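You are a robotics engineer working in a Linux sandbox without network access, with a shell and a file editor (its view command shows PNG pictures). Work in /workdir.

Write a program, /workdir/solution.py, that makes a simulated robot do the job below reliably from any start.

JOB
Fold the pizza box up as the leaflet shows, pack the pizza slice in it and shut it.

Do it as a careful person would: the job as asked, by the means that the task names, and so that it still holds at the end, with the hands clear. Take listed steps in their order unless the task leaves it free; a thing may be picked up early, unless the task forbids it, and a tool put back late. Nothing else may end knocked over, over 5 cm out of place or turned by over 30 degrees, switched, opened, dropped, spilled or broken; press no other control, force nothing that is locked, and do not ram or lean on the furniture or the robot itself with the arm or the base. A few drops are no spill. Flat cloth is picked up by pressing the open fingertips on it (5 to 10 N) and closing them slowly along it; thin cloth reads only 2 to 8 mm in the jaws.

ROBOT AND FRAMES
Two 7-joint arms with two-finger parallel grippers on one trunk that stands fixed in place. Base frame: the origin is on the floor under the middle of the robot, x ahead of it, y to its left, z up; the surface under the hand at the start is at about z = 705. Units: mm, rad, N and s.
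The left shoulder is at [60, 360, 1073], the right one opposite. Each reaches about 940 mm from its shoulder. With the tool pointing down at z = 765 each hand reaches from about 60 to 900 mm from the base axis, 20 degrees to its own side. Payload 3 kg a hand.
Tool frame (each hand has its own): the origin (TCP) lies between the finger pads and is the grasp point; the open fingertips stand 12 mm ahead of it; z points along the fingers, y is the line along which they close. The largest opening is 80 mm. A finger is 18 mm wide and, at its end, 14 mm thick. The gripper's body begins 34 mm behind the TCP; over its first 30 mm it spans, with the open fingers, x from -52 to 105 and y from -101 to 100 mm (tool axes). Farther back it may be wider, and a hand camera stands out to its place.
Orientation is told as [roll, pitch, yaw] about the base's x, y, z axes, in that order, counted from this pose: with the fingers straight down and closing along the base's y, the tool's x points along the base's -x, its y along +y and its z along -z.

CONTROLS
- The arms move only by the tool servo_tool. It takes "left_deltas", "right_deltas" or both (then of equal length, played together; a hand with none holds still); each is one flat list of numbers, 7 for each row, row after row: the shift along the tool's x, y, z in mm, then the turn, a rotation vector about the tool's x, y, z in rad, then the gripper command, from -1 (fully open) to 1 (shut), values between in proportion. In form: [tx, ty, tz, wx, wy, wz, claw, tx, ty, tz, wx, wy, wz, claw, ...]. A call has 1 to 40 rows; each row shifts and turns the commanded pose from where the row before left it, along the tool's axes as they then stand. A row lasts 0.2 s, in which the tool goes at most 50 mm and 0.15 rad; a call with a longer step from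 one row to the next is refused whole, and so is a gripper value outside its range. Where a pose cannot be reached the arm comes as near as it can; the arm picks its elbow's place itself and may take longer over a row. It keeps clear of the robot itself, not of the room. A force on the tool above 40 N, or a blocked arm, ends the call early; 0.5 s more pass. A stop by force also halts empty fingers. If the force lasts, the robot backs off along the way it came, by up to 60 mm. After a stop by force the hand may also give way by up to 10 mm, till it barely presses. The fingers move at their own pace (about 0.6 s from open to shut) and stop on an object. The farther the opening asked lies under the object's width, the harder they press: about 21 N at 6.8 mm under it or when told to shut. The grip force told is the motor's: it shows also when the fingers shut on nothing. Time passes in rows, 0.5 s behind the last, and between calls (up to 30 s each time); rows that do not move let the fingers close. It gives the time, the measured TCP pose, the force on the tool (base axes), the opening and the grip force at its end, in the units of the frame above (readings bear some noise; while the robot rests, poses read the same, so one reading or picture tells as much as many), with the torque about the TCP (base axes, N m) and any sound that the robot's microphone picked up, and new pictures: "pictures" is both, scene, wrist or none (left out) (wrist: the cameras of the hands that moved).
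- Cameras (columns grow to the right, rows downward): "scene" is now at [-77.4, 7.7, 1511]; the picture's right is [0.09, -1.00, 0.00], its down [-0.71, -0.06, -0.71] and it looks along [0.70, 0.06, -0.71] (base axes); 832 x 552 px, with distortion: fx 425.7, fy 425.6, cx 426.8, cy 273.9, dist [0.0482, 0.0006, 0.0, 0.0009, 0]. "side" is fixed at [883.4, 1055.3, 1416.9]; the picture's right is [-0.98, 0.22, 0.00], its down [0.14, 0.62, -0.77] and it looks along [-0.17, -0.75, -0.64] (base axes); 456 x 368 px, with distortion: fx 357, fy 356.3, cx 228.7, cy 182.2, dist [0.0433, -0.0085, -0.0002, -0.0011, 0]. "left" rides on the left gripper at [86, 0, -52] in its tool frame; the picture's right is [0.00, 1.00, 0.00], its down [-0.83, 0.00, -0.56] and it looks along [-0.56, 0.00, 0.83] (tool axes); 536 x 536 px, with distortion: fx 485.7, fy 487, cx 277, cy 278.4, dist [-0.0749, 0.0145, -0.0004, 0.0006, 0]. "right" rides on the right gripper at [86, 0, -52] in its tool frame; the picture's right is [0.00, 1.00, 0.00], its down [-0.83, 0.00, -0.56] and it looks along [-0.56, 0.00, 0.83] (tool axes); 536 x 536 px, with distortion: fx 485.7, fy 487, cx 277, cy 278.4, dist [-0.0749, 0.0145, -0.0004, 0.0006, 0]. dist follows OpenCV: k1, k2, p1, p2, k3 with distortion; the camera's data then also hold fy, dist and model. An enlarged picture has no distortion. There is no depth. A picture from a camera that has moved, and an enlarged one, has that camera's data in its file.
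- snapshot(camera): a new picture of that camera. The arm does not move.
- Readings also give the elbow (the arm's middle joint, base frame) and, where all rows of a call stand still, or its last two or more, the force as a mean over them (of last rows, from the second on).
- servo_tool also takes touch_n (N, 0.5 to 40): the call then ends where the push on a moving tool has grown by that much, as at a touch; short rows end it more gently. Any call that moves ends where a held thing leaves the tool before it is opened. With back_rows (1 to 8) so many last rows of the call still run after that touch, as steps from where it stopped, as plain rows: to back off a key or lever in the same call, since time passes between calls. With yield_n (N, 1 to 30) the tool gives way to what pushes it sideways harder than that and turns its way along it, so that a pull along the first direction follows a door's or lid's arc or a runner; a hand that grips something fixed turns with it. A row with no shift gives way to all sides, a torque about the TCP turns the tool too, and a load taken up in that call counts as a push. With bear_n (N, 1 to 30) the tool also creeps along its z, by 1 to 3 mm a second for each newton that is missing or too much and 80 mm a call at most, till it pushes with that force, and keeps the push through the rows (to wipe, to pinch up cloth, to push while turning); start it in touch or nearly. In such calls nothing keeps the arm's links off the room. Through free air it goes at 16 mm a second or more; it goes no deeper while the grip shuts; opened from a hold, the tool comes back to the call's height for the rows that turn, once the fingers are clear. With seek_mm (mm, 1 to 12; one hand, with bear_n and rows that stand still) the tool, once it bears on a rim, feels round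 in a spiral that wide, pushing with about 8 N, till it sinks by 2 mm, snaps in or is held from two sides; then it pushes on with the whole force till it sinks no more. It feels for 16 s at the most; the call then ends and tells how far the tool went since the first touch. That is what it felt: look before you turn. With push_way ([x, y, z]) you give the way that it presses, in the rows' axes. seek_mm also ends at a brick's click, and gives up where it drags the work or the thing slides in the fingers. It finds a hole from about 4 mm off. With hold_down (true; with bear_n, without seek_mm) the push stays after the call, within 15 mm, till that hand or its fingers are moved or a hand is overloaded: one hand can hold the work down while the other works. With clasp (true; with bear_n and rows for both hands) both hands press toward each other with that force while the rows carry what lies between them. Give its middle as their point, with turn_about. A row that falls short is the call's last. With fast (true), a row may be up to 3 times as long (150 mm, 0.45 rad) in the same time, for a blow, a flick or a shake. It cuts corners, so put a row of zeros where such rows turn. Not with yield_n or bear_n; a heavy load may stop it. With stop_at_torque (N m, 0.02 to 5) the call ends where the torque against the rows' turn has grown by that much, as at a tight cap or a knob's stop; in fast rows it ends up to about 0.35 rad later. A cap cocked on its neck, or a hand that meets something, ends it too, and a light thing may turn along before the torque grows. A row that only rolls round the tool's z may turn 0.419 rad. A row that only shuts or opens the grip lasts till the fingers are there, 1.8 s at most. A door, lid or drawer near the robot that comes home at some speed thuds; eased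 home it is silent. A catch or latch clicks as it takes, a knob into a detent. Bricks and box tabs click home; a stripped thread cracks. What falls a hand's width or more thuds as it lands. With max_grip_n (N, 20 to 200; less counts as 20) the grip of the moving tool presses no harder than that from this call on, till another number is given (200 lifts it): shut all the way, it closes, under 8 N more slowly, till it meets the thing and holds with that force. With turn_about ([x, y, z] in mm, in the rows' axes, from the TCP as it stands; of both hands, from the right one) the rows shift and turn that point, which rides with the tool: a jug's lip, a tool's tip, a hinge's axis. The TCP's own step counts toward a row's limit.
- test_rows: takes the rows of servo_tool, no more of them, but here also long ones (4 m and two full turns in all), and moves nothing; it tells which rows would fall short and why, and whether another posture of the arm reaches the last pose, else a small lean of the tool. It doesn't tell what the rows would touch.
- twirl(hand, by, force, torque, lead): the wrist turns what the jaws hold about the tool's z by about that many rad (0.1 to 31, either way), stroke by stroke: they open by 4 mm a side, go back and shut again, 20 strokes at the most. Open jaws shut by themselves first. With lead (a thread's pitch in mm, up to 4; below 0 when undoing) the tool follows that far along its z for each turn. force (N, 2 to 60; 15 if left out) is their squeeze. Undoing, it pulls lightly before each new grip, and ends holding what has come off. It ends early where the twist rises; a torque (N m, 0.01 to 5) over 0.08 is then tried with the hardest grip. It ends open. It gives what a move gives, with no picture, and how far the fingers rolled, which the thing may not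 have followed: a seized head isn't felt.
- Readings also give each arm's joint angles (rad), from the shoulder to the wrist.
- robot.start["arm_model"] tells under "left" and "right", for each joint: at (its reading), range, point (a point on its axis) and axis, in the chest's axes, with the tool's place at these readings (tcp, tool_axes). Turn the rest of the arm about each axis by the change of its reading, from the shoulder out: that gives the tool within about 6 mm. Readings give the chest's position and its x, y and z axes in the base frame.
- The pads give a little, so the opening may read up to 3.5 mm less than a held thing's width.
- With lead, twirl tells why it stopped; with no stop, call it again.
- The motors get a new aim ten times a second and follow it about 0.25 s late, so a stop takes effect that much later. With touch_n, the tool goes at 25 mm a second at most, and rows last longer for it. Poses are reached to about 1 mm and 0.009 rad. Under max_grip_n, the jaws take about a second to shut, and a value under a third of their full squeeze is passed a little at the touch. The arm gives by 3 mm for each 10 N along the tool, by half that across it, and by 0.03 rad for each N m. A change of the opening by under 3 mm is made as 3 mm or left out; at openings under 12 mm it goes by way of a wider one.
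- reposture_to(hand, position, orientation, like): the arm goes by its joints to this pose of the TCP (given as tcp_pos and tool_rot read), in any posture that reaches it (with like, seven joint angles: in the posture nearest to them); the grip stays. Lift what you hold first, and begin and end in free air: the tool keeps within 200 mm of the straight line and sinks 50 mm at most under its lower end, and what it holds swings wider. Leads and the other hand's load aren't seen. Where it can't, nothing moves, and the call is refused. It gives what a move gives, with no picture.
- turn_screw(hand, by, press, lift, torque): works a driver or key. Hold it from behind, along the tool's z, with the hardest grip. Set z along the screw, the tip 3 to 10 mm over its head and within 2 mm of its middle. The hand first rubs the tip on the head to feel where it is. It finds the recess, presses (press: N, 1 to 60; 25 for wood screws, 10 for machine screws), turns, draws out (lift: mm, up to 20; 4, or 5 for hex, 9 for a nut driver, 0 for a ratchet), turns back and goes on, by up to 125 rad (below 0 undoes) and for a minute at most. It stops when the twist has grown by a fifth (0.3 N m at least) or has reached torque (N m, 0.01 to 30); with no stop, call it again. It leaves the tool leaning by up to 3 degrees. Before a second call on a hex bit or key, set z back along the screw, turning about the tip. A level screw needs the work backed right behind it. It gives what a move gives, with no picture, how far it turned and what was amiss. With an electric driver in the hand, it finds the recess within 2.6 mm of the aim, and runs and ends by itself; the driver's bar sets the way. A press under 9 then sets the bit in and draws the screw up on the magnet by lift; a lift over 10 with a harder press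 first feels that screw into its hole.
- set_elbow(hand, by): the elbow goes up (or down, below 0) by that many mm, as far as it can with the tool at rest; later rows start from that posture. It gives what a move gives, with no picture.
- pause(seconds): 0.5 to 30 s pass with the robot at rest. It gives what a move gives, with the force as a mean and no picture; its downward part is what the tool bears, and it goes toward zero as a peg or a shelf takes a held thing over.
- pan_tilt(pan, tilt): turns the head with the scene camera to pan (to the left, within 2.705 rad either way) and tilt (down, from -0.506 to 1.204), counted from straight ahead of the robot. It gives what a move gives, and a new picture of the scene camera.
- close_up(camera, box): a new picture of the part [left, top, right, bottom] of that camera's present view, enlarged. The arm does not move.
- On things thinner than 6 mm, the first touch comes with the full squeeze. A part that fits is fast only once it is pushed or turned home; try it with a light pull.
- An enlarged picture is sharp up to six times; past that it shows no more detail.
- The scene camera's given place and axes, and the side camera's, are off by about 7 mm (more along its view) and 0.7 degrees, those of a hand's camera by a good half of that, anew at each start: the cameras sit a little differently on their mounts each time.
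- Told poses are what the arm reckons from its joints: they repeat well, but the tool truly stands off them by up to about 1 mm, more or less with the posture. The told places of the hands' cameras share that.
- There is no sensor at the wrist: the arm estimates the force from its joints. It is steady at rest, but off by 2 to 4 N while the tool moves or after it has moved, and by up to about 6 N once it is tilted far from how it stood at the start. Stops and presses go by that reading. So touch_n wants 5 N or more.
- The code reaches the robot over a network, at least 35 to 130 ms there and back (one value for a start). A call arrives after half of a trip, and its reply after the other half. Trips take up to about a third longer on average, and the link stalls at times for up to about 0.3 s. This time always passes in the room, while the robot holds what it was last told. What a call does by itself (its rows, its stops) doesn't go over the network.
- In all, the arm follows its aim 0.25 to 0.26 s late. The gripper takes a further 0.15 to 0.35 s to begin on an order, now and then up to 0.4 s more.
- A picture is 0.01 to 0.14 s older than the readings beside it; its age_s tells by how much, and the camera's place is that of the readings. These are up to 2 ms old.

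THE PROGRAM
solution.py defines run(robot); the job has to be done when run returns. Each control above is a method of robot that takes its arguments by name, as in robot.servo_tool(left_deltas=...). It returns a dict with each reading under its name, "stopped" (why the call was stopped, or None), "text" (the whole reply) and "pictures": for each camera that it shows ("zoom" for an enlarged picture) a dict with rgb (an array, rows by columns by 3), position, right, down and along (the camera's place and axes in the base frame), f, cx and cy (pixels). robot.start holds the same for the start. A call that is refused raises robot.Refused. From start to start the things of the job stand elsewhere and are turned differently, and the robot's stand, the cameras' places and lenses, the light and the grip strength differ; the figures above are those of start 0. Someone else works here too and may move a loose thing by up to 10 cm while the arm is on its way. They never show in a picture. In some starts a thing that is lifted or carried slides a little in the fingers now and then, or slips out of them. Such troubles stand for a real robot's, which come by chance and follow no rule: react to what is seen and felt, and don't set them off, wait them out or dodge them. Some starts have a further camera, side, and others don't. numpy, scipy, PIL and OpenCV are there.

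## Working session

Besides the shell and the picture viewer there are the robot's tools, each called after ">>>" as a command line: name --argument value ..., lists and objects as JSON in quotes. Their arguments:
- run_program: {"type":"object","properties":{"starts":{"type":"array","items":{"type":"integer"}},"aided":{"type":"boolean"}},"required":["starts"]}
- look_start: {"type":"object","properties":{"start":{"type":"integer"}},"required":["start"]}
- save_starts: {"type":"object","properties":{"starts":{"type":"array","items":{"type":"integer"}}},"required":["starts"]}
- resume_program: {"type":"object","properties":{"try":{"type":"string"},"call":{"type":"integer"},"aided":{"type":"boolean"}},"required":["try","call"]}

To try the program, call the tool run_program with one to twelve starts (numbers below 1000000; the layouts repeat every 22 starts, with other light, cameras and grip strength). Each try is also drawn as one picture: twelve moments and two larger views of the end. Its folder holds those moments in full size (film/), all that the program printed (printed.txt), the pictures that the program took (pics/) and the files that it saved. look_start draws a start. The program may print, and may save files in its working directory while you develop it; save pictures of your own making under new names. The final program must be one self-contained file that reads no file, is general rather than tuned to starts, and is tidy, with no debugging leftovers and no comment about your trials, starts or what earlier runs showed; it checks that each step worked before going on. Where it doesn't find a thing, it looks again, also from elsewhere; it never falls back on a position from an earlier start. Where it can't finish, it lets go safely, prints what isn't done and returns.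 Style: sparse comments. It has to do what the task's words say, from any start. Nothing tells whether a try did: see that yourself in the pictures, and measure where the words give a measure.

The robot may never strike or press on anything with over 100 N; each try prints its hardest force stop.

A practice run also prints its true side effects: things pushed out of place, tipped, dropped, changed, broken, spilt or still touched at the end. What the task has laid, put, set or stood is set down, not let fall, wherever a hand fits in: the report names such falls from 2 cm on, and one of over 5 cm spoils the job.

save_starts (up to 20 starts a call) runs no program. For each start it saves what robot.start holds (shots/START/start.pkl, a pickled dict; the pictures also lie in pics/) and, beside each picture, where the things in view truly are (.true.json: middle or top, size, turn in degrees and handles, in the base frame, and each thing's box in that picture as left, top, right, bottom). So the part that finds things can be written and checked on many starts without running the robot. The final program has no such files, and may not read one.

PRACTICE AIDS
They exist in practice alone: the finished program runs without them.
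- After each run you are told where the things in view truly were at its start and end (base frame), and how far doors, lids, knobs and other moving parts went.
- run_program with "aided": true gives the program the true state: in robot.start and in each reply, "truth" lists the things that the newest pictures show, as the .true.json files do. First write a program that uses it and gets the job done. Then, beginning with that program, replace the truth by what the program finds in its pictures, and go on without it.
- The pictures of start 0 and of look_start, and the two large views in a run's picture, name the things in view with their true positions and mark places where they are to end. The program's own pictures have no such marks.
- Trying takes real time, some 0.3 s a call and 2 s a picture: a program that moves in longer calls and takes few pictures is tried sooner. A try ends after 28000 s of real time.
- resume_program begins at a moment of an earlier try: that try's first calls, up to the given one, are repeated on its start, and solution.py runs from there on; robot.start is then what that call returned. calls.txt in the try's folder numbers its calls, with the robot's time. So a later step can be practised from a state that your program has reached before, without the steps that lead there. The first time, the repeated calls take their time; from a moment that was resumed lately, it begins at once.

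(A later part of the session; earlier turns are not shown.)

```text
truly, at the start (base frame, mm): pizza box middle [729.0, 169.0, 706.0], turned -17.0 degrees; pizza slice middle [769.0, -116.0, 726.0], turned -97.0 degrees; pizza box inside top [730.0, 171.0, 708.0], turned -17.0 degrees; pizza box inner wall middle [678.0, 8.0, 706.0], turned to -0.0 degrees (shut 90.0, open 0.0); pizza box wall top middle [688.0, 39.0, 706.0], turned to -0.0 degrees (shut 90.0, open 0.0); pizza plate middle [774.0, -117.0, 714.0], turned -97.0 degrees; pizza box left front ear middle [598.0, 106.0, 706.0], turned to -0.0 degrees (shut 90.0, open 0.0); pizza box front wall middle [698.0, 70.0, 706.0], turned to -0.0 degrees (shut 90.0, open 0.0); pizza box right front ear middle [800.0, 42.0, 706.0], turned to -0.0 degrees (shut 90.0, open 0.0); pizza box left back ear middle [658.0, 297.0, 706.0], turned to 0.0 degrees (shut 90.0, open 0.0); pizza box left side middle [628.0, 201.0, 706.0], turned to -0.0 degrees (shut 90.0, open 0.0); pizza box left lid wing middle [701.0, 394.0, 706.0], turned to 0.0 degrees (shut 90.0, open 0.0); pizza box right side middle [830.0, 137.0, 706.0], turned to -0.0 degrees (shut 90.0, open 0.0); pizza box back wall middle [760.0, 268.0, 706.0], turned to -0.0 degrees (shut 90.0, open 0.0)
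truly, at the end (base frame, mm): pizza box middle [644.0, 66.0, 706.0], turned 5.0 degrees; pizza slice middle [644.0, 69.0, 724.0], turned -86.0 degrees; pizza box inside top [644.0, 68.0, 708.0], turned 5.0 degrees; pizza box wall top middle [651.0, -5.0, 765.0], turned to 90.8 degrees (shut 90.0, open 0.0); pizza box front wall middle [651.0, -8.0, 736.0], turned to 89.5 degrees (shut 90.0, open 0.0); pizza box inner wall middle [651.0, -1.0, 736.0], turned to 88.5 degrees (shut 90.0, open 0.0); pizza box left front ear middle [604.0, -9.0, 736.0], turned to 89.6 degrees (shut 90.0, open 0.0); pizza box right front ear middle [698.0, 0.0, 736.0], turned to 89.6 degrees (shut 90.0, open 0.0); pizza box lid flap middle [650.0, 4.0, 735.0], turned to 85.5 degrees (shut 90.0, open 0.0); pizza box back wall middle [637.0, 141.0, 736.0], turned to 88.0 degrees (shut 90.0, open 0.0); pizza plate middle [774.0, -117.0, 714.0], turned -97.0 degrees; pizza box right back ear middle [685.0, 141.0, 736.0], turned to 89.5 degrees (shut 90.0, open 0.0); pizza box left back ear middle [591.0, 132.0, 736.0], turned to 89.5 degrees (shut 90.0, open 0.0); pizza box lid middle [644.0, 73.0, 763.0], turned to 94.3 degrees (shut 90.0, open 0.0); pizza box left lid wing middle [573.0, 64.0, 740.0], turned to 92.9 degrees (shut 90.0, open 0.0); pizza box right lid wing middle [713.0, 77.0, 740.0], turned to 97.3 degrees (shut 90.0, open 0.0)
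truly, parts that move: pizza box inner wall turns from 90 (shut) to 0 (open) degrees: -0 at the start, -1.6 to 109 on the way, 88.5 at the end; pizza box wall top turns from 90 (shut) to 0 (open) degrees: -0 at the start, -0.2 to 120.3 on the way, 90.8 at the end; pizza box left front ear turns from 90 (shut) to 0 (open) degrees: -0 at the start, -28.5 to 144.6 on the way, 89.6 at the end; pizza box front wall turns from 90 (shut) to 0 (open) degrees: -0 at the start, -2.6 to 90.5 on the way, 89.5 at the end; pizza box right front ear turns from 90 (shut) to 0 (open) degrees: -0 at the start, -32.1 to 144.2 on the way, 89.6 at the end; pizza box left back ear turns from 90 (shut) to 0 (open) degrees: 0 at the start, -28.9 to 148.1 on the way, 89.5 at the end; pizza box left side turns from 90 (shut) to 0 (open) degrees: -0 at the start, -1.8 to 148.7 on the way, 89.9 at the end; pizza box left lid wing turns from 90 (shut) to 0 (open) degrees: 0 at the start, 0 to 162 on the way, 92.9 at the end
[0] edge 537 plate [ 778. -117.] [774.0, -117.0, 714.0] [1] cal 0.2,0.8,-0.0 at [619. 152.  -2.] W(0.2,0.3,-0.0) [2] near=34/35 (-0.5,1.0,0.3 q0.9)  (0.1,0.1,-0.2 q0.9) [3] far=34/35 (1.2,0.4,-0.5 q0.8)  (-0.2,0.3,-0.2 q0.9) [4] [5] [6] [7] [8]  (-0.6,-0.1,0.2 q1.0) top=34/31 (-1.2,-0.8,0.1 q1.0)  (-1.1,-1.0,-0.1 q0.9) [9] [10]  (0.1,-0.1,-0.2 q0.9) W(0.1,0.5,-0.1)  (0.4,-0.0,-0.1 q1.0)  (0.3,2.5,-0.1 q0.9) W(0.2,2.2,-0.2) [11] near_wing=34/36 (0.3,2.3,-0.1 q1.0) near_wing=96/97 (0.2,2.4,-0.2 q1.0) [12] far_wing=34/36 (0.2,2.3,-0.2 q1.0) far_wing=96/98 (-0.1,2.0,-0.2 q1.0) [13] flap=34/38 (-2.5,1.5,-0.5 q1.0) flap=69/69 (-1.8,2.3,-0.2 q1.0) [14]  (-0.5,-1.2,-0.1 q1.0) W(0.4,-1.3,-0.0) back=17/18 (-0.8,0.6,-0.1 q0.9) back=34/33 (-0.7,1.4,-0.0 q0.9) [15]  (-0.8,-0.8,-0.2 q1.0) W(0.1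,-1.3,0.0)  (-1.1,-0.9,-0.2 q1.0) [16] W(0.4,-0.4,0.4) lid=88/94 (0.5,1.0,0.1 q0.8) The box is folded, packed and shut.

start 216: the program ran to its end; ended at 984 s after 449 calls; force stops 0; side effects: none; picture: runs/069_start216/film.png
truly, at the start (base frame, mm): pizza box middle [705.0, 139.0, 706.0], turned 30.0 degrees; pizza slice middle [707.0, -225.0, 726.0], turned -79.0 degrees; pizza box inside top [704.0, 140.0, 708.0], turned 30.0 degrees; pizza plate middle [712.0, -224.0, 714.0], turned -79.0 degrees; pizza box left lid wing middle [521.0, 271.0, 706.0], turned to 0.0 degrees (shut 90.0, open 0.0); pizza box left back ear middle [564.0, 173.0, 706.0], turned to 0.0 degrees (shut 90.0, open 0.0); pizza box lid middle [605.0, 315.0, 706.0], turned to 0.0 degrees (shut 90.0, open 0.0); pizza box back wall middle [654.0, 229.0, 706.0], turned to -0.0 degrees (shut 90.0, open 0.0); pizza box lid flap middle [558.0, 396.0, 706.0], turned to 0.0 degrees (shut 90.0, open 0.0); pizza box left side middle [613.0, 86.0, 706.0], turned to -0.0 degrees (shut 90.0, open 0.0); pizza box left front ear middle [663.0, -1.0, 706.0], turned to -0.0 degrees (shut 90.0, open 0.0); pizza box inner wall middle [789.0, -8.0, 706.0], turned to -0.0 degrees (shut 90.0, open 0.0); pizza box right lid wing middle [685.0, 364.0, 706.0], turned to 0.0 degrees (shut 90.0, open 0.0); pizza box wall top middle [773.0, 20.0, 706.0], turned to -0.0 degrees (shut 90.0, open 0.0); pizza box front wall middle [757.0, 49.0, 706.0], turned to -0.0 degrees (shut 90.0, open 0.0); pizza box right back ear middle [748.0, 279.0, 706.0], turned to 0.0 degrees (shut 90.0, open 0.0)
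truly, at the end (base frame, mm): pizza box middle [613.0, 64.0, 706.0], turned 4.0 degrees; pizza slice middle [614.0, 66.0, 724.0], turned -86.0 degrees; pizza box inside top [613.0, 66.0, 708.0], turned 4.0 degrees; pizza box wall top middle [619.0, -7.0, 765.0], turned to 90.8 degrees (shut 90.0, open 0.0); pizza box front wall middle [619.0, -10.0, 736.0], turned to 89.5 degrees (shut 90.0, open 0.0); pizza box inner wall middle [618.0, -3.0, 736.0], turned to 88.5 degrees (shut 90.0, open 0.0); pizza box right front ear middle [666.0, -3.0, 736.0], turned to 89.6 degrees (shut 90.0, open 0.0); pizza box lid flap middle [618.0, 1.0, 736.0], turned to 86.5 degrees (shut 90.0, open 0.0); pizza box left front ear middle [571.0, -10.0, 736.0], turned to 89.6 degrees (shut 90.0, open 0.0); pizza box back wall middle [608.0, 139.0, 736.0], turned to 88.6 degrees (shut 90.0, open 0.0); pizza box left back ear middle [561.0, 131.0, 736.0], turned to 89.5 degrees (shut 90.0, open 0.0); pizza box lid middle [613.0, 70.0, 763.0], turned to 93.4 degrees (shut 90.0, open 0.0); pizza plate middle [712.0, -224.0, 714.0], turned -79.0 degrees; pizza box right lid wing middle [683.0, 73.0, 741.0], turned to 94.9 degrees (shut 90.0, open 0.0); pizza box left lid wing middle [542.0, 62.0, 741.0], turned to 92.5 degrees (shut 90.0, open 0.0); pizza box right side middle [690.0, 70.0, 736.0], turned to 89.6 degrees (shut 90.0, open 0.0)
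truly, parts that move: pizza box left lid wing turns from 90 (shut) to 0 (open) degrees: 0 at the start, 0 to 160 on the way, 92.5 at the end; pizza box left back ear turns from 90 (shut) to 0 (open) degrees: 0 at the start, -32.7 to 147.9 on the way, 89.5 at the end; pizza box lid turns from 90 (shut) to 0 (open) degrees: 0 at the start, -2.2 to 93.4 on the way, 93.4 at the end; pizza box back wall turns from 90 (shut) to 0 (open) degrees: -0 at the start, -3.5 to 90.4 on the way, 88.6 at the end; pizza box lid flap turns from 90 (shut) to 0 (open) degrees: 0 at the start, 0 to 117.3 on the way, 86.5 at the end; pizza box left side turns from 90 (shut) to 0 (open) degrees: -0 at the start, -1.3 to 149.6 on the way, 89.6 at the end; pizza box left front ear turns from 90 (shut) to 0 (open) degrees: -0 at the start, -32.3 to 144.4 on the way, 89.6 at the end; pizza box inner wall turns from 90 (shut) to 0 (open) degrees: -0 at the start, -2.9 to 102.1 on the way, 88.5 at the end
[0] edge 479 plate [ 705. -229.] [712.0, -224.0, 714.0] [1] cal 0.6,1.7,-0.1 at [579. 159.   1.] W(-0.3,1.5,-0.4) [2] near=34/35 (-0.3,1.3,-0.2 q1.0)  (0.1,1.3,-0.4 q0.9) [3] far=34/35 (0.6,1.5,-0.7 q0.9)  (-0.0,1.4,-0.4 q0.9) [4] [5] [6] [7] [8]  (-2.1,-0.1,0.0 q1.0) top=34/32 (-2.4,-1.6,-0.1 q1.0)  (-2.0,-1.3,-0.2 q0.9) [9] [10]  (0.6,1.8,-0.2 q1.0) W(0.4,1.1,-0.2)  (0.1,1.6,-0.2 q1.0)  (0.3,3.3,-0.2 q1.0) W(-0.8,2.5,-0.3) [11] near_wing=34/36 (-1.1,3.3,-0.4 q1.0) near_wing=96/95 (-1.0,3.3,-0.4 q0.9) [12] far_wing=34/35 (-1.1,2.4,-0.3 q1.0) far_wing=96/95 (-1.0,3.0,-0.2 q0.9) [13] flap=34/38 (-2.9,1.3,-0.7 q1.0) flap=69/68 (-1.1,2.0,-0.1 q1.0) [14]  (-1.9,-0.9,-0.1 q1.0) W(0.3,-0.4,-0.2) back=17/18 (-1.0,0.6,-0.4 q0.9) back=34/34 (-1.0,1.0,-0.4 q0.9) [15]  (-2.5,-1.0,-0.2 q0.9) W(0.8,1.0,-0.5)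  (-2.4,-1.3,-0.3 q0.9) [16] W(0.9,1.6,0.0) lid=92/93 (0.7,2.3,0.1 q1.0) The box is folded, packed and shut.

start 217: the program ran to its end; ended at 877 s after 367 calls; force stops 0; side effects: none; picture: runs/069_start217/film.png
truly, at the start (base frame, mm): pizza box middle [677.0, 107.0, 706.0], turned 20.0 degrees; pizza slice middle [624.0, -216.0, 726.0], turned -103.0 degrees; pizza box inside top [676.0, 109.0, 708.0], turned 20.0 degrees; pizza box left lid wing middle [517.0, 268.0, 706.0], turned to 0.0 degrees (shut 90.0, open 0.0); pizza box lid middle [607.0, 297.0, 706.0], turned to 0.0 degrees (shut 90.0, open 0.0); pizza box left back ear middle [543.0, 165.0, 706.0], turned to 0.0 degrees (shut 90.0, open 0.0); pizza box back wall middle [641.0, 205.0, 706.0], turned to -0.0 degrees (shut 90.0, open 0.0); pizza plate middle [629.0, -217.0, 714.0], turned -103.0 degrees; pizza box lid flap middle [575.0, 385.0, 706.0], turned to 0.0 degrees (shut 90.0, open 0.0); pizza box right lid wing middle [694.0, 333.0, 706.0], turned to 0.0 degrees (shut 90.0, open 0.0); pizza box left side middle [577.0, 71.0, 706.0], turned to -0.0 degrees (shut 90.0, open 0.0); pizza box right back ear middle [742.0, 238.0, 706.0], turned to 0.0 degrees (shut 90.0, open 0.0); pizza box left front ear middle [612.0, -23.0, 706.0], turned to -0.0 degrees (shut 90.0, open 0.0); pizza box inner wall middle [735.0, -52.0, 706.0], turned to -0.0 degrees (shut 90.0, open 0.0); pizza box right side middle [776.0, 144.0, 706.0], turned to -0.0 degrees (shut 90.0, open 0.0); pizza box wall top middle [724.0, -21.0, 706.0], turned to -0.0 degrees (shut 90.0, open 0.0)
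truly, at the end (base frame, mm): pizza box middle [589.0, 74.0, 706.0], turned 5.0 degrees; pizza box inside top [588.0, 76.0, 708.0], turned 5.0 degrees; pizza box wall top middle [594.0, 3.0, 766.0], turned to 85.7 degrees (shut 90.0, open 0.0); pizza box front wall middle [594.0, 0.0, 736.0], turned to 89.5 degrees (shut 90.0, open 0.0); pizza box lid flap middle [594.0, 12.0, 739.0], turned to 87.2 degrees (shut 90.0, open 0.0); pizza box inner wall middle [594.0, 7.0, 737.0], turned to 93.6 degrees (shut 90.0, open 0.0); pizza plate middle [629.0, -217.0, 714.0], turned -103.0 degrees; pizza box back wall middle [583.0, 149.0, 736.0], turned to 87.9 degrees (shut 90.0, open 0.0); pizza box lid middle [588.0, 81.0, 765.0], turned to 92.6 degrees (shut 90.0, open 0.0); pizza box right lid wing middle [658.0, 84.0, 743.0], turned to 94.1 degrees (shut 90.0, open 0.0); pizza box left lid wing middle [517.0, 72.0, 743.0], turned to 92.4 degrees (shut 90.0, open 0.0); pizza box right side middle [665.0, 80.0, 736.0], turned to 89.5 degrees (shut 90.0, open 0.0); pizza box left side middle [512.0, 68.0, 736.0], turned to 89.5 degrees (shut 90.0, open 0.0)
truly, parts that move: pizza box left lid wing turns from 90 (shut) to 0 (open) degrees: 0 at the start, 0 to 159.1 on the way, 92.4 at the end; pizza box lid turns from 90 (shut) to 0 (open) degrees: 0 at the start, -0.6 to 92.6 on the way, 92.6 at the end; pizza box left back ear turns from 90 (shut) to 0 (open) degrees: 0 at the start, -27.9 to 148 on the way, 89.5 at the end; pizza box back wall turns from 90 (shut) to 0 (open) degrees: -0 at the start, -2.5 to 90.4 on the way, 87.9 at the end; pizza box lid flap turns from 90 (shut) to 0 (open) degrees: 0 at the start, 0 to 116.9 on the way, 87.2 at the end; pizza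 box right lid wing turns from 90 (shut) to 0 (open) degrees: 0 at the start, 0 to 158.9 on the way, 94.1 at the end; pizza box left side turns from 90 (shut) to 0 (open) degrees: -0 at the start, -0.1 to 148.4 on the way, 89.5 at the end; pizza box right back ear turns from 90 (shut) to 0 (open) degrees: 0 at the start, -27.6 to 147.4 on the way, 89.5 at the end
[0] edge 436 plate [ 631. -213.] [629.0, -217.0, 714.0] [1] cal -0.6,0.5,-0.3 at [546. 173.  -0.] W(-0.2,0.4,-0.4) [2] near=34/36 (-0.5,0.3,-0.2 q1.0)  (-0.5,0.3,-0.5 q1.0) [3] far=34/34 (0.8,-0.2,-0.7 q0.9)  (-0.1,0.4,-0.4 q0.9) [4] [5] [6] [7] [8]  (-1.6,0.6,-0.2 q1.0) top=34/35 (-1.8,0.1,-0.1 q1.0)  (-1.6,-0.2,-0.3 q0.9) [9] [10]  (0.0,-0.3,-0.3 q1.0) W(0.2,-0.3,-0.3)  (-0.0,-0.0,-0.2 q1.0)  (-0.7,1.1,-0.3 q1.0) W(-1.5,1.4,-0.3) [11] near_wing=34/36 (-1.0,1.4,-0.3 q1.0) near_wing=96/95 (-1.5,1.2,-0.4 q0.9) [12] far_wing=34/34 (-0.7,1.5,-0.3 q0.9) far_wing=94/94 (-0.9,1.9,-0.3 q0.9) [13] flap=34/39 (-3.5,0.2,-0.8 q1.0) flap=69/67 (-2.5,1.5,-0.4 q1.0) [14]  (-1.4,-0.5,-0.4 q1.0) W(0.5,-0.3,-0.2) back=17/18 (-1.4,0.2,-0.2 q0.8) back=34/34 (-1.2,-0.1,-0.4 q0.8) [15]  (-1.4,-0.5,0.0 q1.0) W(-0.2,-0.2,-0.5)  (-1.4,-0.3,0.1 q1.0) [16] W(0.2,1.6,0.4) lid=92/93 (0.2,2.6,0.1 q1.0) The box is folded, packed and shut.

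start 218: the program ran to its end; ended at 879 s after 363 calls; force stops 0; side effects: none; picture: runs/069_start218/film.png
truly, at the start (base frame, mm): pizza box middle [629.0, 32.0, 706.0], turned -13.0 degrees; pizza slice middle [638.0, -280.0, 726.0], turned -95.0 degrees; pizza box inside top [630.0, 33.0, 708.0], turned -13.0 degrees; pizza box left back ear middle [548.0, 153.0, 706.0], turned to 0.0 degrees (shut 90.0, open 0.0); pizza box back wall middle [652.0, 133.0, 706.0], turned to -0.0 degrees (shut 90.0, open 0.0); pizza box left side middle [526.0, 55.0, 706.0], turned to -0.0 degrees (shut 90.0, open 0.0); pizza box left lid wing middle [583.0, 253.0, 706.0], turned to 0.0 degrees (shut 90.0, open 0.0); pizza box lid middle [674.0, 229.0, 706.0], turned to 0.0 degrees (shut 90.0, open 0.0); pizza box right back ear middle [755.0, 106.0, 706.0], turned to 0.0 degrees (shut 90.0, open 0.0); pizza box left front ear middle [504.0, -43.0, 706.0], turned to -0.0 degrees (shut 90.0, open 0.0); pizza box right side middle [733.0, 8.0, 706.0], turned to -0.0 degrees (shut 90.0, open 0.0); pizza box front wall middle [606.0, -69.0, 706.0], turned to -0.0 degrees (shut 90.0, open 0.0); pizza box right lid wing middle [767.0, 212.0, 706.0], turned to 0.0 degrees (shut 90.0, open 0.0); pizza box wall top middle [599.0, -102.0, 706.0], turned to -0.0 degrees (shut 90.0, open 0.0); pizza box lid flap middle [694.0, 320.0, 706.0], turned to 0.0 degrees (shut 90.0, open 0.0); pizza box right front ear middle [711.0, -89.0, 706.0], turned to -0.0 degrees (shut 90.0, open 0.0)
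truly, at the end (base frame, mm): pizza box middle [588.0, 71.0, 706.0], turned 5.0 degrees; pizza box inside top [588.0, 73.0, 708.0], turned 5.0 degrees; pizza box wall top middle [594.0, 1.0, 766.0], turned to 85.8 degrees (shut 90.0, open 0.0); pizza box front wall middle [595.0, -3.0, 736.0], turned to 89.5 degrees (shut 90.0, open 0.0); pizza box lid flap middle [594.0, 9.0, 741.0], turned to 88.0 degrees (shut 90.0, open 0.0); pizza box inner wall middle [594.0, 4.0, 737.0], turned to 93.5 degrees (shut 90.0, open 0.0); pizza box back wall middle [581.0, 146.0, 736.0], turned to 87.8 degrees (shut 90.0, open 0.0); pizza box lid middle [587.0, 78.0, 766.0], turned to 91.8 degrees (shut 90.0, open 0.0); pizza box right lid wing middle [658.0, 81.0, 744.0], turned to 93.7 degrees (shut 90.0, open 0.0); pizza box left lid wing middle [517.0, 68.0, 744.0], turned to 92.4 degrees (shut 90.0, open 0.0); pizza plate middle [643.0, -280.0, 714.0], turned -95.0 degrees; pizza box right side middle [664.0, 78.0, 736.0], turned to 89.3 degrees (shut 90.0, open 0.0); pizza box left side middle [511.0, 64.0, 736.0], turned to 89.3 degrees (shut 90.0, open 0.0)
truly, parts that move: pizza box left back ear turns from 90 (shut) to 0 (open) degrees: 0 at the start, -36.1 to 148.2 on the way, 89.5 at the end; pizza box back wall turns from 90 (shut) to 0 (open) degrees: -0 at the start, -1.7 to 90.4 on the way, 87.8 at the end; pizza box left side turns from 90 (shut) to 0 (open) degrees: -0 at the start, -0 to 150.5 on the way, 89.3 at the end; pizza box left lid wing turns from 90 (shut) to 0 (open) degrees: 0 at the start, 0 to 158.1 on the way, 92.4 at the end; pizza box lid turns from 90 (shut) to 0 (open) degrees: 0 at the start, -0.2 to 91.8 on the way, 91.8 at the end;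 pizza box right back ear turns from 90 (shut) to 0 (open) degrees: 0 at the start, -27.8 to 147.6 on the way, 89.5 at the end; pizza box left front ear turns from 90 (shut) to 0 (open) degrees: -0 at the start, -35.7 to 145 on the way, 89.6 at the end; pizza box right side turns from 90 (shut) to 0 (open) degrees: -0 at the start, -0 to 148.4 on the way, 89.3 at the end
[0] edge 429 plate [ 638. -279.] None [1] cal -0.0,-0.1,0.0 at [559. 169.  -2.] W(0.1,-0.0,-0.1) [2] near=34/36 (-0.4,0.4,0.2 q1.0)  (-0.3,0.3,-0.1 q0.9) [3] far=34/35 (0.7,0.4,-0.4 q0.9)  (0.1,-0.1,-0.1 q0.9) [4] [5] [6] [7] [8]  (-0.9,0.2,0.1 q1.0) top=34/35 (-1.0,-0.1,-0.0 q1.0)  (-0.9,-0.1,-0.2 q0.9) [9] [10]  (0.0,0.2,-0.1 q1.0) W(0.1,0.3,-0.1)  (0.0,0.3,-0.0 q1.0)  (-0.1,1.9,-0.0 q1.0) W(-0.0,1.4,-0.0) [11] near_wing=34/34 (-0.6,1.9,-0.3 q1.0) near_wing=96/94 (-0.6,1.5,-0.1 q0.9) [12] far_wing=34/36 (-1.1,1.2,-0.3 q1.0) far_wing=94/94 (-0.8,1.2,-0.2 q0.9) [13] flap=34/34 (-2.8,1.7,-0.5 q1.0) flap=69/68 (-1.2,1.3,0.1 q1.0) [14]  (-1.1,-0.9,-0.1 q1.0) W(0.4,-0.2,-0.0) back=17/19 (-0.7,-0.4,0.1 q0.8) back=34/34 (-1.4,-0.1,0.1 q0.9) [15]  (-1.1,-0.4,0.2 q1.0) W(-0.3,-1.0,-0.3)  (-1.2,-0.5,0.2 q1.0) [16] W(0.4,0.8,0.9) lid=92/92 (0.5,2.1,0.1 q1.0) The box is folded, packed and shut.

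start 219: the program ran to its end; ended at 894 s after 388 calls; force stops 0; side effects: none; picture: runs/069_start219/film.png
truly, at the start (base frame, mm): pizza box middle [705.0, 131.0, 706.0], turned 3.0 degrees; pizza slice middle [718.0, -177.0, 726.0], turned -95.0 degrees; pizza box inside top [705.0, 133.0, 708.0], turned 3.0 degrees; pizza box left back ear middle [593.0, 226.0, 706.0], turned to 0.0 degrees (shut 90.0, open 0.0); pizza box left side middle [599.0, 126.0, 706.0], turned to -0.0 degrees (shut 90.0, open 0.0); pizza box left lid wing middle [599.0, 332.0, 706.0], turned to 0.0 degrees (shut 90.0, open 0.0); pizza box back wall middle [699.0, 235.0, 706.0], turned to -0.0 degrees (shut 90.0, open 0.0); pizza box lid middle [694.0, 333.0, 706.0], turned to 0.0 degrees (shut 90.0, open 0.0); pizza box left front ear middle [604.0, 26.0, 706.0], turned to -0.0 degrees (shut 90.0, open 0.0); pizza box front wall middle [711.0, 28.0, 706.0], turned to -0.0 degrees (shut 90.0, open 0.0); pizza box right back ear middle [805.0, 237.0, 706.0], turned to 0.0 degrees (shut 90.0, open 0.0); pizza box lid flap middle [688.0, 427.0, 706.0], turned to 0.0 degrees (shut 90.0, open 0.0); pizza box right lid wing middle [787.0, 342.0, 706.0], turned to 0.0 degrees (shut 90.0, open 0.0); pizza box right side middle [811.0, 137.0, 706.0], turned to -0.0 degrees (shut 90.0, open 0.0); pizza box wall top middle [712.0, -5.0, 706.0], turned to -0.0 degrees (shut 90.0, open 0.0); pizza box inner wall middle [714.0, -37.0, 706.0], turned to -0.0 degrees (shut 90.0, open 0.0)
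truly, at the end (base frame, mm): pizza box middle [614.0, 70.0, 706.0], turned 4.0 degrees; pizza box inside top [614.0, 72.0, 708.0], turned 4.0 degrees; pizza box wall top middle [619.0, -1.0, 765.0], turned to 91.4 degrees (shut 90.0, open 0.0); pizza box front wall middle [619.0, -4.0, 736.0], turned to 89.5 degrees (shut 90.0, open 0.0); pizza box inner wall middle [619.0, 3.0, 736.0], turned to 87.9 degrees (shut 90.0, open 0.0); pizza box lid flap middle [618.0, 7.0, 736.0], turned to 85.9 degrees (shut 90.0, open 0.0); pizza box back wall middle [609.0, 145.0, 736.0], turned to 88.0 degrees (shut 90.0, open 0.0); pizza plate middle [722.0, -178.0, 714.0], turned -95.0 degrees; pizza box left back ear middle [562.0, 137.0, 736.0], turned to 89.5 degrees (shut 90.0, open 0.0); pizza box lid middle [613.0, 77.0, 763.0], turned to 93.9 degrees (shut 90.0, open 0.0); pizza box right lid wing middle [684.0, 79.0, 741.0], turned to 94.7 degrees (shut 90.0, open 0.0); pizza box left lid wing middle [543.0, 69.0, 741.0], turned to 92.8 degrees (shut 90.0, open 0.0); pizza box right side middle [690.0, 75.0, 736.0], turned to 89.6 degrees (shut 90.0, open 0.0); pizza box left side middle [537.0, 65.0, 736.0], turned to 89.6 degrees (shut 90.0, open 0.0)
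truly, parts that move: pizza box left back ear turns from 90 (shut) to 0 (open) degrees: 0 at the start, -27.8 to 148.2 on the way, 89.5 at the end; pizza box left side turns from 90 (shut) to 0 (open) degrees: -0 at the start, -0.1 to 148.3 on the way, 89.6 at the end; pizza box left lid wing turns from 90 (shut) to 0 (open) degrees: 0 at the start, 0 to 160.5 on the way, 92.8 at the end; pizza box back wall turns from 90 (shut) to 0 (open) degrees: -0 at the start, -4.4 to 90.4 on the way, 88 at the end; pizza box lid turns from 90 (shut) to 0 (open) degrees: 0 at the start, -0.8 to 93.9 on the way, 93.9 at the end; pizza box left front ear turns from 90 (shut) to 0 (open) degrees: -0 at the start, -27.8 to 144 on the way, 89.6 at the end; pizza box front wall turns from 90 (shut) to 0 (open) degrees: -0 at the start, -2.5 to 90.5 on the way, 89.5 at the end; pizza box right back ear turns from 90 (shut) to 0 (open) degrees: 0 at the start, -27.8 to 147.1 on the way, 89.5 at the end
[0] edge 479 plate [ 721. -176.] [722.0, -178.0, 714.0] [1] cal -0.6,0.1,-0.5 at [582. 163.  -0.] W(-0.6,0.6,-0.4) [2] near=34/36 (-1.1,1.3,-0.2 q1.0)  (-1.0,1.2,-0.5 q1.0) [3] far=34/35 (0.2,0.5,-0.9 q0.9)  (-0.5,1.9,-0.5 q0.9) [4] [5] [6] [7] [8]  (-2.3,-1.4,-0.3 q1.0) top=34/30 (-2.3,-2.2,-0.5 q1.0)  (-2.3,-2.3,-0.5 q0.9) [9] [10]  (-1.9,0.6,-0.5 q1.0) W(-0.5,0.2,-0.5)  (-0.3,0.0,-0.4 q1.0)  (-1.4,2.9,-0.3 q1.0) W(-1.9,2.4,-0.6) [11] near_wing=34/36 (-1.6,3.2,-0.6 q1.0) near_wing=96/96 (-2.1,1.7,-0.6 q1.0) [12] far_wing=34/36 (-2.3,2.6,-0.6 q1.0) far_wing=96/95 (-2.1,2.6,-0.5 q0.9) [13] flap=34/38 (-4.2,0.6,-0.7 q1.0) flap=69/68 (-1.7,0.7,-0.3 q1.0) [14]  (-2.7,-1.7,-0.4 q1.0) W(-0.3,0.9,-0.3) back=17/17 (-1.2,0.8,-0.2 q0.9) back=34/33 (-3.2,0.6,-0.5 q0.9) [15]  (-3.0,-1.5,-0.2 q0.9) W(-0.5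,0.2,-0.6)  (-3.7,-1.5,-0.4 q0.9) [16] W(-0.2,1.3,-0.3) lid=92/94 (-0.3,3.2,-0.0 q1.0) The box is folded, packed and shut.
```

```bash
cd /workdir; cp -r src src_069; src/mk; sed -n '/STEP 9/,/STEP 11/p' runs/069_start214/trace.txt | cut -c1-190 | sed -E 's/ serv / /; s/<roll_inner//' | head -62; sed -n '/STEP 14/,/STEP 15/p' runs/069_start214/trace.txt | grep -E 'press|bear|snap' | cut -c1-170
```

```text
STEP 9
164 425.6 swing r tip 0.3,-164.2,122.7 F -0.0,-2.8,-0.5 g 44.8 0.1N @540.9,201.0,-2.2 
165 427.5 roll_inner<g r tip -0.2,-149.3,70.3 F -1.2,-2.6,0.4 g 44.8 0.1N @540.9,200.9,-2.1 
166 430.1 roll_inner<g r tip -0.4,-108.3,54.7 F 0.4,-5.3,2.3 g 44.8 0.5N top=8 inner=85 front=56 @540.9,200.9,-2.1 
167 431.7 roll_inner<g r tip -0.5,-84.5,58.2 F -1.7,-3.4,1.5 g 44.8 0.1N inner=82 front=72 far_front=88 @540.8,200.8,-2.1 
168 433.3 roll_inner<g r tip -0.3,-63.7,60.3 F -0.6,-5.5,-0.5 g 44.8 1.6N inner=74 front=86 near_front=89 far_front=89 @540.8,200.8,-2.1 
169 434.7 roll_inner<g r tip -1.1,-57.8,59.1 F -0.2,-3.7,0.5 g 44.8 1.0N inner=88 @540.8,200.8,-2.1 
170 435.9 roll_inner<g r tip -1.1,-56.6,53.8 F 1.3,0.3,1.6 g 44.8 0.2N inner=103 top=10 @540.8,200.8,-2.1 
171 438.9 bear r tip -0.9,-56.3,29.6 F 2.7,-0.5,2.7 g 44.8 0.5N inner=123 front=89 top=12 @540.8,200.8,-2.1 
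172 441.9 bear r tip -1.0,-53.9,21.7 F -3.1,-0.7,16.6 g 44.8 0.8N front=90 @540.8,200.8,-2.1 
173 442.7 roll_inner<g r tip -1.1,-55.2,22.2 F 3.2,4.7,-0.1 g 45.2 1.3N front=88 @540.8,200.8,-2.1 
174 445.1 roll_inner<g r tip -1.9,-63.7,21.1 F 2.7,15.5,0.8 g 38.4 38.6N inner=137 front=90 top=6 lid=11 back=-16 @539.8,196.6,-2.1 
175 446.5 roll_inner<g r tip -1.7,-64.7,21.2 F 3.1,13.2,2.1 g 38.4 37.9N @539.8,196.0,-2.3 
176 449.9 roll_inner<g r tip -0.2,-63.0,21.2 F 0.7,-2.1,-1.8 g 37.6 35.2N inner=140 top=4 lid=13 back=-18 far=89 @541.4,197.8,-1.9 
177 453.3 roll_inner<g r tip -0.3,-62.7,21.3 F -0.6,-1.5,-0.7 g 37.2 34.2N inner=143 top=0 back=-20 @541.4,198.6,-1.9 
178 457.2 roll_inner<g r tip 2.2,-68.1,22.1 F 0.4,-12.0,3.6 g 14.0 27.6N inner=128 top=42 lid=0 back=0 near=90 @543.2,201.0,-1.6 
179 460.7 roll_inner<g r tip 0.2,-73.5,22.4 F 0.5,-1.3,0.0 g 8.8 40.0N inner=120 top=60 lid=2 back=-3 far=90 @541.6,198.8,-1.9 
180 462.7 seat r tip -0.0,-71.6,21.7 F 1.4,2.2,1.2 g 13.2 1.9N inner=123 top=50 lid=4 back=-6 @541.6,199.0,-2.1 
181 466.9 bear<seat r tip 1.9,-71.9,19.2 F -1.4,-3.1,21.2 g 13.6 6.4N inner=113 top=62 @541.8,199.2,-1.7 
182 468.2 seat r tip 1.5,-72.1,19.7 F 1.1,0.3,9.8 g 16.8 0.6N inner=116 top=57 back=-8 @541.8,199.2,-1.7 
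183 469.6 roll_inner<g r tip 1.0,-72.5,19.5 F 3.0,-6.2,6.2 g 8.8 40.9N inner=121 lid=1 back=-2 @542.4,199.7,-1.9 
184 472.2 seat r tip -0.5,-72.6,19.7 F 2.7,0.1,5.6 g 10.4 0.1N top=58 lid=4 back=-5 @542.4,199.8,-1.9 
185 476.4 bear<seat r tip 0.6,-72.2,17.9 F -3.5,-8.9,26.2 g 9.2 35.2N inner=106 top=74 lid=2 back=-2 @542.6,199.8,-1.9 
186 477.7 seat r tip 0.2,-72.2,18.1 F 1.4,-1.1,8.2 g 14.4 0.1N @542.6,199.8,-1.9 
187 479.1 roll_inner<g r tip 0.1,-72.2,18.1 F 4.1,-2.3,1.6 g 9.2 41.5N @542.6,199.8,-1.9 
188 480.9 seat r tip -0.7,-72.1,19.0 F 1.1,-1.2,4.0 g 10.8 2.6N inner=113 top=66 lid=5 back=-7 far=89 @542.6,200.0,-1.7 
189 485.1 bear<seat r tip 0.1,-71.4,18.5 F -6.5,-8.3,26.5 g 12.0 6.3N inner=109 top=69 @542.8,200.0,-1.5 
190 486.4 seat r tip -0.4,-71.6,18.7 F 1.3,-1.9,9.1 g 14.8 0.6N @542.8,200.0,-1.5 
191 487.8 roll_inner<g r tip -0.4,-71.9,18.6 F 1.2,-3.7,3.9 g 9.2 41.2N inner=112 lid=2 back=-3 far_back=87 @542.9,200.0,-1.6 
192 489.6 seat r tip -0.5,-72.2,18.8 F 1.6,-0.4,4.5 g 10.4 0.1N top=66 @542.8,200.0,-1.5 
193 493.8 bear<seat r tip 0.3,-70.7,17.4 F -5.4,-6.3,25.7 g 11.2 3.8N inner=100 top=80 @543.0,200.0,-1.5 !heard: click, click
194 495.1 seat r tip 0.1,-71.2,17.6 F 0.2,0.0,10.6 g 14.0 0.0N back=-4 @543.0,200.0,-1.5 
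195 497.0 seat r tip -0.6,-71.9,17.6 F 1.8,-1.2,4.1 g 14.0 0.0N @543.0,200.0,-1.5 
196 501.2 bear<seat r tip 0.3,-69.1,16.1 F -4.1,-5.4,25.4 g 14.0 0.1N inner=92 top=88 lid=0 back=-0 @543.2,200.0,-1.6 
197 502.5 seat r tip -0.3,-70.3,16.8 F 0.0,-0.6,10.4 g 17.2 0.1N lid=4 back=-5 @543.2,200.0,-1.5 
198 505.1 let_go r tip -0.9,-72.5,82.9 F 1.3,1.1,-0.2 g 24.0 0.0N @543.2,200.0,-1.5 
199 506.5 swing r tip -0.1,-71.3,108.5 F 1.9,-0.2,-0.8 g 24.0 0.1N @543.1,200.0,-1.5 
200 508.0 swing r tip -0.3,-90.4,119.1 F 1.6,0.9,0.5 g 30.0 0.1N @543.1,200.0,-1.5 
201 508.9 repo keep_elbow<swing @543.1,200.0,-1.5 
202 510.4 repo keep_elbow<swing @543.1,200.0,-1.5 
STEP 10
203 512.2 swing<go l tip 2.8,160.4,131.3 F 2.5,0.9,-0.2 g 80.0 0.0N @542.8,200.8,-1.7 
204 513.8 swing<go l tip -0.7,228.1,268.4 F 0.7,-1.3,0.1 g 80.0 0.1N @542.8,200.8,-1.7 
205  snap view<view @542.8,200.8,-1.7 
  SEE  (-0.5,1.6,0.6 q1.0)
206 515.1 swing<place_tray r tip 0.4,-70.4,98.7 F 0.2,0.1,-0.1 g 30.0 0.1N @542.8,200.8,-1.7 
207  snap view<view @542.8,200.8,-1.7 
  WATCH -0.3,1.5,0.6
208 516.3 swing<pinch r tip 0.4,-70.5,98.8 F 0.2,0.1,-0.1 g 30.0 0.0N @542.8,200.8,-1.7 
209 519.5 pinch<place_tray r tip 0.9,-70.1,25.9 F 1.7,-0.4,1.5 g 9.6 17.4N inner=94 top=86 @542.4,203.8,-1.1 
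210 520.7 pinch<place_tray r tip 0.9,-70.1,25.9 F 1.8,-0.4,1.5 g 9.6 17.4N @542.4,203.8,-1.1 
211 523.5 place_tray<hold_lid r tip 1.7,-69.9,26.2 F 0.6,0.6,-0.3 g 9.6 18.0N @579.8,97.0,5.1 
212 525.7 let_go<place_tray r tip 0.3,-70.8,96.2 F 0.2,0.3,0.0 g 23.6 0.1N @580.0,97.0,5.3 
213 527.0 swing<go l tip -0.2,227.8,267.8 F 1.3,-0.8,0.3 g 80.0 0.0N @580.0,97.0,5.3 
214  snap view<view @580.0,97.0,5.3 
  SEE  (0.6,1.4,0.2 q1.0)
215 529.6 swing<go l tip 0.2,377.0,267.9 F 1.8,-0.8,0.5 g 80.0 0.0N @580.0,97.0,5.3 
216  snap view<view @580.0,97.0,5.3 
  SEE  (1.5,3.7,0.2 q1.0)
217 533.4 swing<press r tip 0.6,152.5,139.8 F -0.5,-2.0,0.4 g 43.6 0.1N @580.0,97.0,5.3 
218 534.5 repo keep_elbow<swing @580.0,97.0,5.3 
219 536.0 repo keep_elbow<swing @580.0,97.0,5.3 
307  snap view<view @583.0,97.4,5.5 
308 726.2 serv swing<press r tip 85.1,-64.0,164.8 F -1.3,-2.0,0.8 g 79.6 0.1N @583.0,97.4,5.5 
309 728.2 serv press<hold r tip 85.8,-63.2,66.8 F 1.1,-1.0,2.6 g 79.6 0.1N @583.0,97.4,5.5 
310 730.4 serv bear<bear_down r tip 86.4,-63.4,65.6 F -4.0,-3.0,17.3 g 80.0 1.8N @583.0,97.4,5.5 
312  snap view<view @583.0,97.4,5.5 
321  snap view<view @584.0,96.4,5.5 
328  snap view<view @584.0,96.0,5.3 
```

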